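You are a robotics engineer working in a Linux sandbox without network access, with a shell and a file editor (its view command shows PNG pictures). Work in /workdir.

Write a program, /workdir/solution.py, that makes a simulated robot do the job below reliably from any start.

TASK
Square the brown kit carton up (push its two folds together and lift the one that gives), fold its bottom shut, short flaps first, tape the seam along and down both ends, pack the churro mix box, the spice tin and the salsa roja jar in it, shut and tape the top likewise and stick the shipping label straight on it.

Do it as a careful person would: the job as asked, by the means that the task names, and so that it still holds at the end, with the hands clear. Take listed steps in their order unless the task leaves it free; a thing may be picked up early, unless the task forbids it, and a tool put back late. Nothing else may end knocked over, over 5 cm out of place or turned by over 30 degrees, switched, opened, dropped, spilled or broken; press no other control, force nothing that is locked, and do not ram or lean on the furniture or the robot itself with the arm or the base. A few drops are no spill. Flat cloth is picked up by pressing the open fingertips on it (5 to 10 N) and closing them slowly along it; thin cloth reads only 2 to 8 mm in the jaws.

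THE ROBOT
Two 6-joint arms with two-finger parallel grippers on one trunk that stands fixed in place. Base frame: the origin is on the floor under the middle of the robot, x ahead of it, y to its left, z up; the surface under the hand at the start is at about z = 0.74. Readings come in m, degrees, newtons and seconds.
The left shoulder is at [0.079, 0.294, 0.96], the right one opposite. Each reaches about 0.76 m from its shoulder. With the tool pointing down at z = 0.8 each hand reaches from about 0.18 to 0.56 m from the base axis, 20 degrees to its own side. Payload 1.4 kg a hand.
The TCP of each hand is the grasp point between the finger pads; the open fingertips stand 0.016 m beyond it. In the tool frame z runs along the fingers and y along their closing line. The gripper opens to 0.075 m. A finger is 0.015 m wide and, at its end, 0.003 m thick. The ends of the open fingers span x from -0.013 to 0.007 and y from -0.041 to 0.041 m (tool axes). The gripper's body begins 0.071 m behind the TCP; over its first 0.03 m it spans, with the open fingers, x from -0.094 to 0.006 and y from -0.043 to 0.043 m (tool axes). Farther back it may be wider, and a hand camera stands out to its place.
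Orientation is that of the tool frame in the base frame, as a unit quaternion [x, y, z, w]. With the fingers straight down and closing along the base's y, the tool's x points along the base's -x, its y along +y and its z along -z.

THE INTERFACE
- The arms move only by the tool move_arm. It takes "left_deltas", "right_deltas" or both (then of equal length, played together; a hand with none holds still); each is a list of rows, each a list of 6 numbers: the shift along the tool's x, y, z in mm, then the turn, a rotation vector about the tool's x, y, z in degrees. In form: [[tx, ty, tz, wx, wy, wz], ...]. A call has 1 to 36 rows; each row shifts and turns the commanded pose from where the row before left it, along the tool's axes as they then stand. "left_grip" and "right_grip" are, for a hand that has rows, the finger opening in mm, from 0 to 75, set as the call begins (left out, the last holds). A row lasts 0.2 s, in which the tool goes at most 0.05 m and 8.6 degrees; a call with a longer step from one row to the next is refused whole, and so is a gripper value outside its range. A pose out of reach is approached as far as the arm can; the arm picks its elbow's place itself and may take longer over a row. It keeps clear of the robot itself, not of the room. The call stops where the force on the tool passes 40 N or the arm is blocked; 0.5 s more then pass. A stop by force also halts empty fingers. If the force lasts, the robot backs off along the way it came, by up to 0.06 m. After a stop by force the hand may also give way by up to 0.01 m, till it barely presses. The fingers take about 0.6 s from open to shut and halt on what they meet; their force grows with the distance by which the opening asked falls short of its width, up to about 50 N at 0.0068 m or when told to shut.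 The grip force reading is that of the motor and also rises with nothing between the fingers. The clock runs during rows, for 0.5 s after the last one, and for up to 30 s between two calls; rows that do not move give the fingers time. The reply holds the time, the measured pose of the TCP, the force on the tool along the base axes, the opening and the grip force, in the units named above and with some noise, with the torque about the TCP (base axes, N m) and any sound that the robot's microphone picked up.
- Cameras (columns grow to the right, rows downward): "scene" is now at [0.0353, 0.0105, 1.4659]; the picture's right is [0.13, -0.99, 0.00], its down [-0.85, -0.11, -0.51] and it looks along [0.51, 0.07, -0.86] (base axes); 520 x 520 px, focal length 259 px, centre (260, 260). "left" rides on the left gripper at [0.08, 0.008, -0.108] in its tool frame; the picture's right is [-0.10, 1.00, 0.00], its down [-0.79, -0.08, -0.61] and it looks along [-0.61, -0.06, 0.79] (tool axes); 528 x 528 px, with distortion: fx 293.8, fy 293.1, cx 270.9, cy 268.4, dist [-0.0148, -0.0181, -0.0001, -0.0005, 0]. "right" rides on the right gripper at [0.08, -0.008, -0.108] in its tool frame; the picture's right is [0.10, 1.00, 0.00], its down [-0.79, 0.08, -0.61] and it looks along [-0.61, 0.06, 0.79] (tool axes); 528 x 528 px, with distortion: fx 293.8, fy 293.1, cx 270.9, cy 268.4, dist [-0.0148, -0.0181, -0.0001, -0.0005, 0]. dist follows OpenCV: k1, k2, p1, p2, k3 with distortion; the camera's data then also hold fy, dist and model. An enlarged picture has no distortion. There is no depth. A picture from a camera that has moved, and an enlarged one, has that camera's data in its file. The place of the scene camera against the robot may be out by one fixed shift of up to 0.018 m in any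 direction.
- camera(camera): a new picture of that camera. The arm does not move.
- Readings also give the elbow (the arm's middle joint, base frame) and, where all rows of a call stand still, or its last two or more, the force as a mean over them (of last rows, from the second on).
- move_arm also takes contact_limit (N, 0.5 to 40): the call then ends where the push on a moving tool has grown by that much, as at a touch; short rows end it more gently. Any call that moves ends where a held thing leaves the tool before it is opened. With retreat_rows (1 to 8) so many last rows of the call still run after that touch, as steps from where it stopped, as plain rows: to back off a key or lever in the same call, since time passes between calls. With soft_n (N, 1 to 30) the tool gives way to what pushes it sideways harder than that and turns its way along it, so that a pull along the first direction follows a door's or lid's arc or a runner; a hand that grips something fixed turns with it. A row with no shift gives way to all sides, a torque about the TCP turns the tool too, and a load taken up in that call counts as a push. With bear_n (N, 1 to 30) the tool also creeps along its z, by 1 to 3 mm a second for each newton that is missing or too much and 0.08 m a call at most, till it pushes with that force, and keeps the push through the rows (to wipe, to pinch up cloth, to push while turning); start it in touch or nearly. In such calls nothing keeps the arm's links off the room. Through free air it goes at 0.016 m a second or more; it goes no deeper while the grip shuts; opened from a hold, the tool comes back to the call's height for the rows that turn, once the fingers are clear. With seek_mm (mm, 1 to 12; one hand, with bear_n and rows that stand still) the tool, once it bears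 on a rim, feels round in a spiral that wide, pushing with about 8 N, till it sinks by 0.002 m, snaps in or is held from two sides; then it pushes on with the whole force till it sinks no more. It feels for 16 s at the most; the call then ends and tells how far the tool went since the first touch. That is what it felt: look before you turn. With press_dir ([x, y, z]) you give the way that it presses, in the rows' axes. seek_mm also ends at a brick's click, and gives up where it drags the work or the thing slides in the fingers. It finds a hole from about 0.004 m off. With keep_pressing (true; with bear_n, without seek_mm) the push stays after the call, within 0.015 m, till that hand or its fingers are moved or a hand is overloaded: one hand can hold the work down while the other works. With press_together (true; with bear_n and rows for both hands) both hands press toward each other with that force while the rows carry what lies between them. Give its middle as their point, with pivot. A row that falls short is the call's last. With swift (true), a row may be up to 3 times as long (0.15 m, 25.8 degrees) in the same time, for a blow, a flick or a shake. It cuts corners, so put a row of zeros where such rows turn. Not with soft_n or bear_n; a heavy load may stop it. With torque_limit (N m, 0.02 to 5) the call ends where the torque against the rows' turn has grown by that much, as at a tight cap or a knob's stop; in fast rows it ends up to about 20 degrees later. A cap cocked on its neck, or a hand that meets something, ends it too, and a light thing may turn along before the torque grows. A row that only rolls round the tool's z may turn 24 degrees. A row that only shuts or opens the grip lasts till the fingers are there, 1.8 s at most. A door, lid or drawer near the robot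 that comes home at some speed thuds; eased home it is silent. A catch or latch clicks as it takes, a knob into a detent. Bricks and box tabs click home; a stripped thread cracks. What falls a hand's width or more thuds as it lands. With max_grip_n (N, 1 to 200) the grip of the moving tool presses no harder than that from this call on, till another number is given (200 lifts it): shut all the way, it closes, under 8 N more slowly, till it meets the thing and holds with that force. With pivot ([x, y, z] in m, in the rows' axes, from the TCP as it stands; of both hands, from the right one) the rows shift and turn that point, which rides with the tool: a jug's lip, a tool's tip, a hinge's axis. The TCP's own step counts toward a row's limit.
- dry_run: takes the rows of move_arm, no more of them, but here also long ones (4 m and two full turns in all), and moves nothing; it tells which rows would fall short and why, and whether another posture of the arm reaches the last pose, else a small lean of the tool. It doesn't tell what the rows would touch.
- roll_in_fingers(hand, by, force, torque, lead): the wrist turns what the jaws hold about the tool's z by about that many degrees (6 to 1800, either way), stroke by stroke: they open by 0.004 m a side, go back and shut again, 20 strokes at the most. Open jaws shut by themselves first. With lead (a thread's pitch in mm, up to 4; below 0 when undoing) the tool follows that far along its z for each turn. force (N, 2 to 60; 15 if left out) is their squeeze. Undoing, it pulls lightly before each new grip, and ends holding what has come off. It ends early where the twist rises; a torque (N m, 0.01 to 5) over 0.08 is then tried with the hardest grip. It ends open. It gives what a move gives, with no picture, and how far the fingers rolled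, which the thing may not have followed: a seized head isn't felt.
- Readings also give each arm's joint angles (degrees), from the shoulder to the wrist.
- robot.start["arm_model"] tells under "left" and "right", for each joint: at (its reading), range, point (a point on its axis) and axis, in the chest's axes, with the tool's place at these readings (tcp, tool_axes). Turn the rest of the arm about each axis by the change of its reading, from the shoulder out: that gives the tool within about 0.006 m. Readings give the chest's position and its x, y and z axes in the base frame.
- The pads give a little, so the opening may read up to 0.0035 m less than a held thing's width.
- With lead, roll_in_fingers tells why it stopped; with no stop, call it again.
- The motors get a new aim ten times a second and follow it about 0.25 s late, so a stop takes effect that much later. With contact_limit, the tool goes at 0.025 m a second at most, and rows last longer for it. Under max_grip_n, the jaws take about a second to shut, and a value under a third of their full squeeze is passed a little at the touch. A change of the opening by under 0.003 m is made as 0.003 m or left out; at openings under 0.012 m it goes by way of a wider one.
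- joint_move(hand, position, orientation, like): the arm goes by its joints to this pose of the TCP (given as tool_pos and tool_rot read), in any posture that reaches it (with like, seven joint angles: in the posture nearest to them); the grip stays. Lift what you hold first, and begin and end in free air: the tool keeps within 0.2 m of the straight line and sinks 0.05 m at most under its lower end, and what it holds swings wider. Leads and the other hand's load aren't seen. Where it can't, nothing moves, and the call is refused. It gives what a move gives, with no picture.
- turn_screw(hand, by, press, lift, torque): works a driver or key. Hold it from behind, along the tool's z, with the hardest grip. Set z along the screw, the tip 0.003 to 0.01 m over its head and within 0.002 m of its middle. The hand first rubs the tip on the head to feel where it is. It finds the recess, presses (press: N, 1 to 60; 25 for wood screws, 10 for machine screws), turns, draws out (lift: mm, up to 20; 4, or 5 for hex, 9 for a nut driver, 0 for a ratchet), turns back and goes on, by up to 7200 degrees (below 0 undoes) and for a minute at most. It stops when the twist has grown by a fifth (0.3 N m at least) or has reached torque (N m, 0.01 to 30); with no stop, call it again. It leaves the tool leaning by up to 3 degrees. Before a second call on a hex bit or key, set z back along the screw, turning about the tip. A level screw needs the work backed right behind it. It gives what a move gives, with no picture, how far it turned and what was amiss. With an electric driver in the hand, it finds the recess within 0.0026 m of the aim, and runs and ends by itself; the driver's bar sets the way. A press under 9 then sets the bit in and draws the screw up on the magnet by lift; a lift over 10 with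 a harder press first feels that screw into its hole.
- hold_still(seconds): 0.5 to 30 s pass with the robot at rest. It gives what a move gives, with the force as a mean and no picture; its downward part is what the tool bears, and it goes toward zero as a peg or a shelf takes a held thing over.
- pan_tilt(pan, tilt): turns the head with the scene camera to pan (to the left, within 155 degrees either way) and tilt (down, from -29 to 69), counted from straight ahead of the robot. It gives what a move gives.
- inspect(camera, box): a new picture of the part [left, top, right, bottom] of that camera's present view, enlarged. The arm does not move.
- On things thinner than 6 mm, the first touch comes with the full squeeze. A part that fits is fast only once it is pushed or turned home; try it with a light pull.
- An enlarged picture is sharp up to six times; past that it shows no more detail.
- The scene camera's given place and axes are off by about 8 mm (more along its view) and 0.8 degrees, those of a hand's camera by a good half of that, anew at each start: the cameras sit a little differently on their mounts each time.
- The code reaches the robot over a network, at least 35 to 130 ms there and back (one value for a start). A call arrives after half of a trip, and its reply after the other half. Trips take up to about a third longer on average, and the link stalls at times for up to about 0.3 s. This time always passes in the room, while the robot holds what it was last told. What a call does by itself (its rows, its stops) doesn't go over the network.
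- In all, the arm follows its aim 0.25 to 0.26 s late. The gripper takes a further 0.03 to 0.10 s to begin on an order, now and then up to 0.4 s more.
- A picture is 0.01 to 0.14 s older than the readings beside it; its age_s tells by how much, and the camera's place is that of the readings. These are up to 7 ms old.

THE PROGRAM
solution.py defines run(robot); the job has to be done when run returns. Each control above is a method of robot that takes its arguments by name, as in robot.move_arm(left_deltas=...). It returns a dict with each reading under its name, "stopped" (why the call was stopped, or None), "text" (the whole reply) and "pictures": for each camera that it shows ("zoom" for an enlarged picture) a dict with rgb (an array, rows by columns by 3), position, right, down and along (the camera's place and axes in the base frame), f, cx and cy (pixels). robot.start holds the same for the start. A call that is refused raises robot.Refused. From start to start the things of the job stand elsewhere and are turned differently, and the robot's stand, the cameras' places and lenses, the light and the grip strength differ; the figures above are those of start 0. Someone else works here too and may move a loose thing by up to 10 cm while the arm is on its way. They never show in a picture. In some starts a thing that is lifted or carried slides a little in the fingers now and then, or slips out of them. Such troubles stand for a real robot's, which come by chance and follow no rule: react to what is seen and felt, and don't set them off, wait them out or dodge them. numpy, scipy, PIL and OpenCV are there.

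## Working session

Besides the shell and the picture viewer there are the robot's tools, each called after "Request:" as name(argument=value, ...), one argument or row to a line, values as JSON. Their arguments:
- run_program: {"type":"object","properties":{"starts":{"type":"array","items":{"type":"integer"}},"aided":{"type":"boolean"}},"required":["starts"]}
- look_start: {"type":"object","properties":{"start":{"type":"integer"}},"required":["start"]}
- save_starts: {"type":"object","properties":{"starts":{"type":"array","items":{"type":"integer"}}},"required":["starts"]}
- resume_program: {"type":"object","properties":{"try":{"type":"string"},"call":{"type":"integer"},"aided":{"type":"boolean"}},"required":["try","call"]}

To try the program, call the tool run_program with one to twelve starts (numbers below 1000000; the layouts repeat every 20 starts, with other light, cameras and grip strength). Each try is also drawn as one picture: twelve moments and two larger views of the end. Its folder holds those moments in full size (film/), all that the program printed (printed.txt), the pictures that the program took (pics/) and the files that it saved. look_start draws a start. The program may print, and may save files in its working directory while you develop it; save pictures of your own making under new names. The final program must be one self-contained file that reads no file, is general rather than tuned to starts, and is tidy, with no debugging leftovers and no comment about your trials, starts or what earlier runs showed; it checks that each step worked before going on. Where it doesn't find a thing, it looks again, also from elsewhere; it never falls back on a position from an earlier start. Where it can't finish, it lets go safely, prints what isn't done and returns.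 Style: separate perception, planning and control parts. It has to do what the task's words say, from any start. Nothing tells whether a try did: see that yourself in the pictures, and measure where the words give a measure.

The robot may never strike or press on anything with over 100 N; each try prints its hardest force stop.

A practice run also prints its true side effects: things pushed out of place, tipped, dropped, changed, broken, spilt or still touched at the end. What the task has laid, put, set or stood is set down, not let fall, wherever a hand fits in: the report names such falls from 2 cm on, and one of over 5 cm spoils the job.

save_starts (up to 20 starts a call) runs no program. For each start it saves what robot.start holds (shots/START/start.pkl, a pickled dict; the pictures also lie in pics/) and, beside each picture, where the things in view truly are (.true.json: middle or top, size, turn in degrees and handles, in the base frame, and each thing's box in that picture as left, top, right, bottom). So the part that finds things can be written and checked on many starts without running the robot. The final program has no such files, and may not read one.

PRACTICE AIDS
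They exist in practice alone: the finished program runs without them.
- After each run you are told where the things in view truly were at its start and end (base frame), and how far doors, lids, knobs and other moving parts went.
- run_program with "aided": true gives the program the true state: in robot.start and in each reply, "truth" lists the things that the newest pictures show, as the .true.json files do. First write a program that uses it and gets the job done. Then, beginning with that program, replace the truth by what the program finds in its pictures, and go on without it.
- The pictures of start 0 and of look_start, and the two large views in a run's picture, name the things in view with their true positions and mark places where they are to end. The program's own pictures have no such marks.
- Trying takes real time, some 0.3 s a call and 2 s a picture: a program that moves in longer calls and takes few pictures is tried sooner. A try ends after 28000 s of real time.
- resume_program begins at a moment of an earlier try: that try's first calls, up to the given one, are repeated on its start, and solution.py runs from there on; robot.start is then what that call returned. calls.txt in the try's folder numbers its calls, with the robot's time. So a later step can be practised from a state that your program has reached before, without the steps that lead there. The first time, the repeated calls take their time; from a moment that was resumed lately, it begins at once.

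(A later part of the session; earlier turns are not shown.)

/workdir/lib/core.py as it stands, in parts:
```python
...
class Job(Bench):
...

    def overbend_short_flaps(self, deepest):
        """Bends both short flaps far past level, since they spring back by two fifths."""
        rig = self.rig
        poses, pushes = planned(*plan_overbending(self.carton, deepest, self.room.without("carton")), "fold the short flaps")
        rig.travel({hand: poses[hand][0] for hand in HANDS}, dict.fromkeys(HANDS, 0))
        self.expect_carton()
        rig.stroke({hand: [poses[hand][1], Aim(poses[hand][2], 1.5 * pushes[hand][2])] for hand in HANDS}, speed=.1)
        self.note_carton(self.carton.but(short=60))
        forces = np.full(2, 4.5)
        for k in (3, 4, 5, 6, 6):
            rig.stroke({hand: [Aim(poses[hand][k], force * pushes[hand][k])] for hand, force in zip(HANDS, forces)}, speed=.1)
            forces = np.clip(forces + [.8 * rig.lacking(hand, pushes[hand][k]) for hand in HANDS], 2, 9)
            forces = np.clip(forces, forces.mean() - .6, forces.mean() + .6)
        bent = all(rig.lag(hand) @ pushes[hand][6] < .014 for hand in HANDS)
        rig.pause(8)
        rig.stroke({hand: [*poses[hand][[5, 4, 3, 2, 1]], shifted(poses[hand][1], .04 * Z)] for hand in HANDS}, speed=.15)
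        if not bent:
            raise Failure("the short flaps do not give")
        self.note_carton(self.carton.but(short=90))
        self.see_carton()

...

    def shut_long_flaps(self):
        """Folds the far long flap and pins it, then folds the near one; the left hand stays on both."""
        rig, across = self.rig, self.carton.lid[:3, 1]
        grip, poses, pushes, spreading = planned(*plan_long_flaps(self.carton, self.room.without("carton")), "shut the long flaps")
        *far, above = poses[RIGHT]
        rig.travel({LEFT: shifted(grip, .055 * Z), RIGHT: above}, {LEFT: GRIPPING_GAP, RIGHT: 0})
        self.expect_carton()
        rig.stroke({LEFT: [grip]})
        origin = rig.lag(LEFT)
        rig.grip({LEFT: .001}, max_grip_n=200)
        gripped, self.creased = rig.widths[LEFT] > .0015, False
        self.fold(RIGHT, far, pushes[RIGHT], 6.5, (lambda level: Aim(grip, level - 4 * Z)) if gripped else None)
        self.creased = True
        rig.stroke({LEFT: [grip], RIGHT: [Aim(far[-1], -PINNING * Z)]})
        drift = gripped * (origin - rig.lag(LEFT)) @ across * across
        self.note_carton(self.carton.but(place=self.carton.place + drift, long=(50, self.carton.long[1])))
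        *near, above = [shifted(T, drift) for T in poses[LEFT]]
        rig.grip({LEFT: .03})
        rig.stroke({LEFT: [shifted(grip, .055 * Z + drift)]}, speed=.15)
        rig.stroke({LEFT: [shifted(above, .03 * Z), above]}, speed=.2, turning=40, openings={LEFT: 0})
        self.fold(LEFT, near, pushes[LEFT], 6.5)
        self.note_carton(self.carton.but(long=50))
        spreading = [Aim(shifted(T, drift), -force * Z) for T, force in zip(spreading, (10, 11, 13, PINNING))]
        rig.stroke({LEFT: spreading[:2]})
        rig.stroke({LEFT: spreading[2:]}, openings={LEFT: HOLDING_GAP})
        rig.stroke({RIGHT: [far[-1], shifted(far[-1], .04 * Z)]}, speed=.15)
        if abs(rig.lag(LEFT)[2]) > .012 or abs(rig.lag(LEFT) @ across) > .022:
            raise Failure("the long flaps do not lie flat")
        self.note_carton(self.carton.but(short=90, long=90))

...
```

```bash
cd /workdir; f(){ awk -v a=$2 -v b=$3 '$1>=a && $1<=b' runs/049_start$1/trace.txt | sed -E 's/ [0-9]+s / /; s/[a-z_]+\/([a-z_]+\/[a-z_]+) /\1 /; s/shut_long_flaps/slf/; s/overbend_short_flaps/ob/' | cut -c1-135; }; echo 16; f 16 113 129 | grep "ob/"; echo 5; f 5 130 160 | grep "ob/"; echo 13; f 13 109 140 | grep "ob/"; echo 10; f 10 91 108 | cut -c1-100; echo 8;  f 8 120 128
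```

```text
16
117 ob/travel L lag[2 1 1] F[-2 -7 -2] w0 R lag[-0 -2 -0] F[-0 -1 -1] w0 | [385 -10 866] -90 90 c88 [-0 8 -1 28]  
121 ob/stroke L lag[-6 -1 3] F[-4 -8 0] w0 R lag[5 -1 6] F[3 -2 4] w0 | [385 0 866] -91 90 c86 [-1 43 -1 54]  
122 ob/stroke L lag[-2 -0 4] F[0 1 6] w0 R lag[-2 1 4] F[1 -4 3] w0 | [386 -1 866] -91 90 c87 [-2 77 -1 78]  
123 ob/stroke L lag[-7 0 -9] F[2 1 4] w0 R lag[2 1 -2] F[-1 1 6] w0 | [385 -1 866] -91 90 c88 [-2 111 -1 112]  
124 ob/stroke L lag[-9 -0 -4] F[2 1 3] w0 R lag[8 1 0] F[-2 0 4] w0 | [385 -1 866] -91 90 c88 [-2 136 -1 127]  
125 ob/stroke L lag[-5 -0 1] F[4 5 3] w0 R lag[5 1 5] F[-3 -0 6] w0 | [385 -1 866] -91 90 c88 [-2 147 -1 134]  
126 ob/stroke L lag[-4 -0 -0] F[0 -3 0] w0 R lag[4 1 5] F[-4 4 5] w0 | [385 -1 866] -91 90 c88 [-2 147 -1 134]  
128 ob/stroke L lag[11 25 -1] F[-2 -8 -5] w0 R lag[-1 -1 1] F[3 -8 -4] w0 | [385 -1 866] -91 90 c88 [-2 88 -1 81]  
5
131 ob/travel L lag[-1 0 -0] F[2 3 1] w0 R lag[-2 -0 2] F[-0 -0 -1] w0 | [392 -72 866] -62 90 c88 [1 27 -1 28]  
135 ob/stroke L lag[-4 -0 4] F[-8 -4 -2] w0 R lag[5 1 4] F[3 0 3] w0 | [386 -58 866] -63 90 c86 [-1 51 -1 49]  
136 ob/stroke L lag[1 1 0] F[-5 -2 3] w0 R lag[-0 1 3] F[1 -1 5] w0 | [386 -58 866] -63 90 c87 [-2 80 -2 78]  
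137 ob/stroke L lag[-0 2 -4] F[3 1 3] w0 R lag[5 0 -3] F[-0 6 4] w0 | [386 -58 866] -63 90 c88 [-2 110 -2 103]  
138 ob/stroke L lag[-3 2 -3] F[7 3 4] w0 R lag[8 0 2] F[-2 4 5] w0 | [386 -58 866] -63 90 c88 [-2 126 -2 122]  
139 ob/stroke L lag[-7 1 -3] F[4 3 2] w0 R lag[9 1 3] F[-3 -5 2] w0 | [386 -58 866] -63 90 c88 [-2 141 -2 144]  
140 ob/stroke L lag[-7 0 -3] F[-1 -2 1] w0 R lag[7 1 4] F[-1 -1 2] w0 | [386 -58 866] -63 90 c88 [-2 139 -2 144]  
142 ob/stroke L lag[-0 -1 0] F[-6 -3 -4] w0 R lag[-1 -1 1] F[-3 -7 -4] w0 | [386 -58 866] -63 90 c88 [-1 83 -2 86]  
13
114 ob/travel L lag[-2 -3 3] F[1 -1 2] w0 R lag[1 1 -0] F[0 -0 -0] w0 | [290 -144 865] -45 90 c88 [-1 -1 0 29]  
118 ob/stroke L lag[-7 -3 4] F[-2 -0 3] w0 R lag[9 3 2] F[5 4 4] w0 | [284 -136 865] -46 90 c86 [-1 32 0 54]  
119 ob/stroke L lag[-3 -2 3] F[-4 1 4] w0 R lag[6 4 2] F[2 -2 6] w0 | [285 -136 865] -46 89 c87 [-2 70 -1 80]  
120 ob/stroke L lag[-5 -2 -5] F[3 -1 3] w0 R lag[7 3 5] F[1 3 7] w0 | [285 -135 865] -46 89 c88 [-2 102 -1 107]  
121 ob/stroke L lag[-11 -1 -5] F[4 -1 3] w0 R lag[9 3 3] F[-3 0 6] w0 | [285 -135 865] -46 89 c88 [-2 141 -1 128]  
122 ob/stroke L lag[-12 -1 -4] F[6 -1 1] w0 R lag[4 4 10] F[-3 1 8] w0 | [286 -134 865] -46 89 c85 [-2 153 -1 152]  
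123 ob/stroke L lag[-12 -1 -4] F[1 0 1] w0 R lag[3 4 9] F[-4 -0 3] w0 | [287 -135 865] -46 89 c85 [-2 152 -1 152]  
125 ob/stroke L lag[-1 -1 0] F[-3 1 -2] w0 R lag[1 4 0] F[-2 -3 -2] w0 | [290 -141 865] -48 89 c87 [-2 99 -1 99]  
10
91 ob/travel L lag[-5 7 2] F[-5 -3 -3] w0 R lag[0 3 6] F[0 -3 0] w0 | [363 -145 865] -97 90 c86 [-1 
95 back_off/stroke L lag[-6 5 -0] F[2 2 1] w0 R lag[1 -1 -1] F[-1 -0 -1] w0 | [363 -145 865] -97 90 
96 back_off/stroke R lag[1 -1 0] F[-0 -3 -2] w0 | [363 -145 865] -97 90 c86 [-1 30 -1 29]  
97 rest/travel L lag[-3 -14 -1] F[-2 2 1] w0 R lag[0 1 -1] F[1 1 1] w0 | [363 -145 865] -97 90 c86 [
99 lead/travel R lag[1 1 2] F[0 1 1] w70 | [363 -145 865] -97 90 c86 [-1 30 -1 29]  
103 grip_flap/stroke R lag[1 1 3] F[-1 2 1] w70 | [363 -145 865] -97 90 c86 [-1 30 -1 29]  
104 grip_flap/grip R lag[2 0 1] F[-0 0 -0] w3 | [361 -145 865] -97 90 c86 [-0 30 -1 29]  
105 lead/stroke R lag[2 -1 2] F[3 -3 -1] w3 | [307 -56 866] -89 90 c84 [-0 30 -1 29]  
106 lead/grip R lag[2 -1 2] F[-0 -0 0] w70 | [306 -56 865] -89 90 c84 [-0 30 -1 29]  
107 lead/stroke R lag[1 -0 -0] F[0 1 -0] w70 | [306 -56 865] -89 90 c84 [-0 30 -1 29]  
8
120 ob/travel L lag[-1 3 2] F[1 1 2] w0 R lag[8 8 16] F[0 0 7] w2 | [305 -143 874] -42 85 c90 [-1 -0 1 28]  
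124 ob/stroke L lag[-4 3 -0] F[-5 -1 -1] w0 R lag[23 21 34] F[5 3 16] w3 | [289 -134 863] -30 89 c78 [-4 1 4 28]  
125 ob/stroke L lag[-8 6 -10] F[-8 -1 -1] w0 R lag[28 22 52] F[5 -3 25] w2 | [287 -136 862] -27 88 c74 [-6 1 6 28]  
126 ob/stroke L lag[-8 5 4] F[3 4 10] w0 R lag[30 22 68] F[2 -8 33] w2 | [287 -136 862] -27 88 c74 [-6 1 6 28]  
127 ob/stroke L lag[0 0 0] F[-1 -1 -0] w0 R lag[0 0 0] F[0 -2 2] w2 | [283 -142 866] -27 90 c74 [-6 1 2 28]  stopped in row 2 (right ha
128 back_off/grip R lag[-0 2 -3] F[1 0 3] w18 | [286 -147 865] -28 90 c78 [-4 6 1 28]  
```

```bash
cd /workdir && wc -l src/*.py
```

```text
   118 src/00_geometry.py
   123 src/10_arm.py
   122 src/20_things.py
   293 src/30_vision.py
   119 src/35_find.py
   114 src/40_calibration.py
   172 src/50_room.py
   126 src/52_handling.py
   401 src/54_carton.py
   125 src/56_packing.py
    85 src/58_places.py
   245 src/60_rig.py
   211 src/70_bench.py
    60 src/75_roller.py
   553 src/80_job.py
    16 src/90_run.py
  2883 total
```

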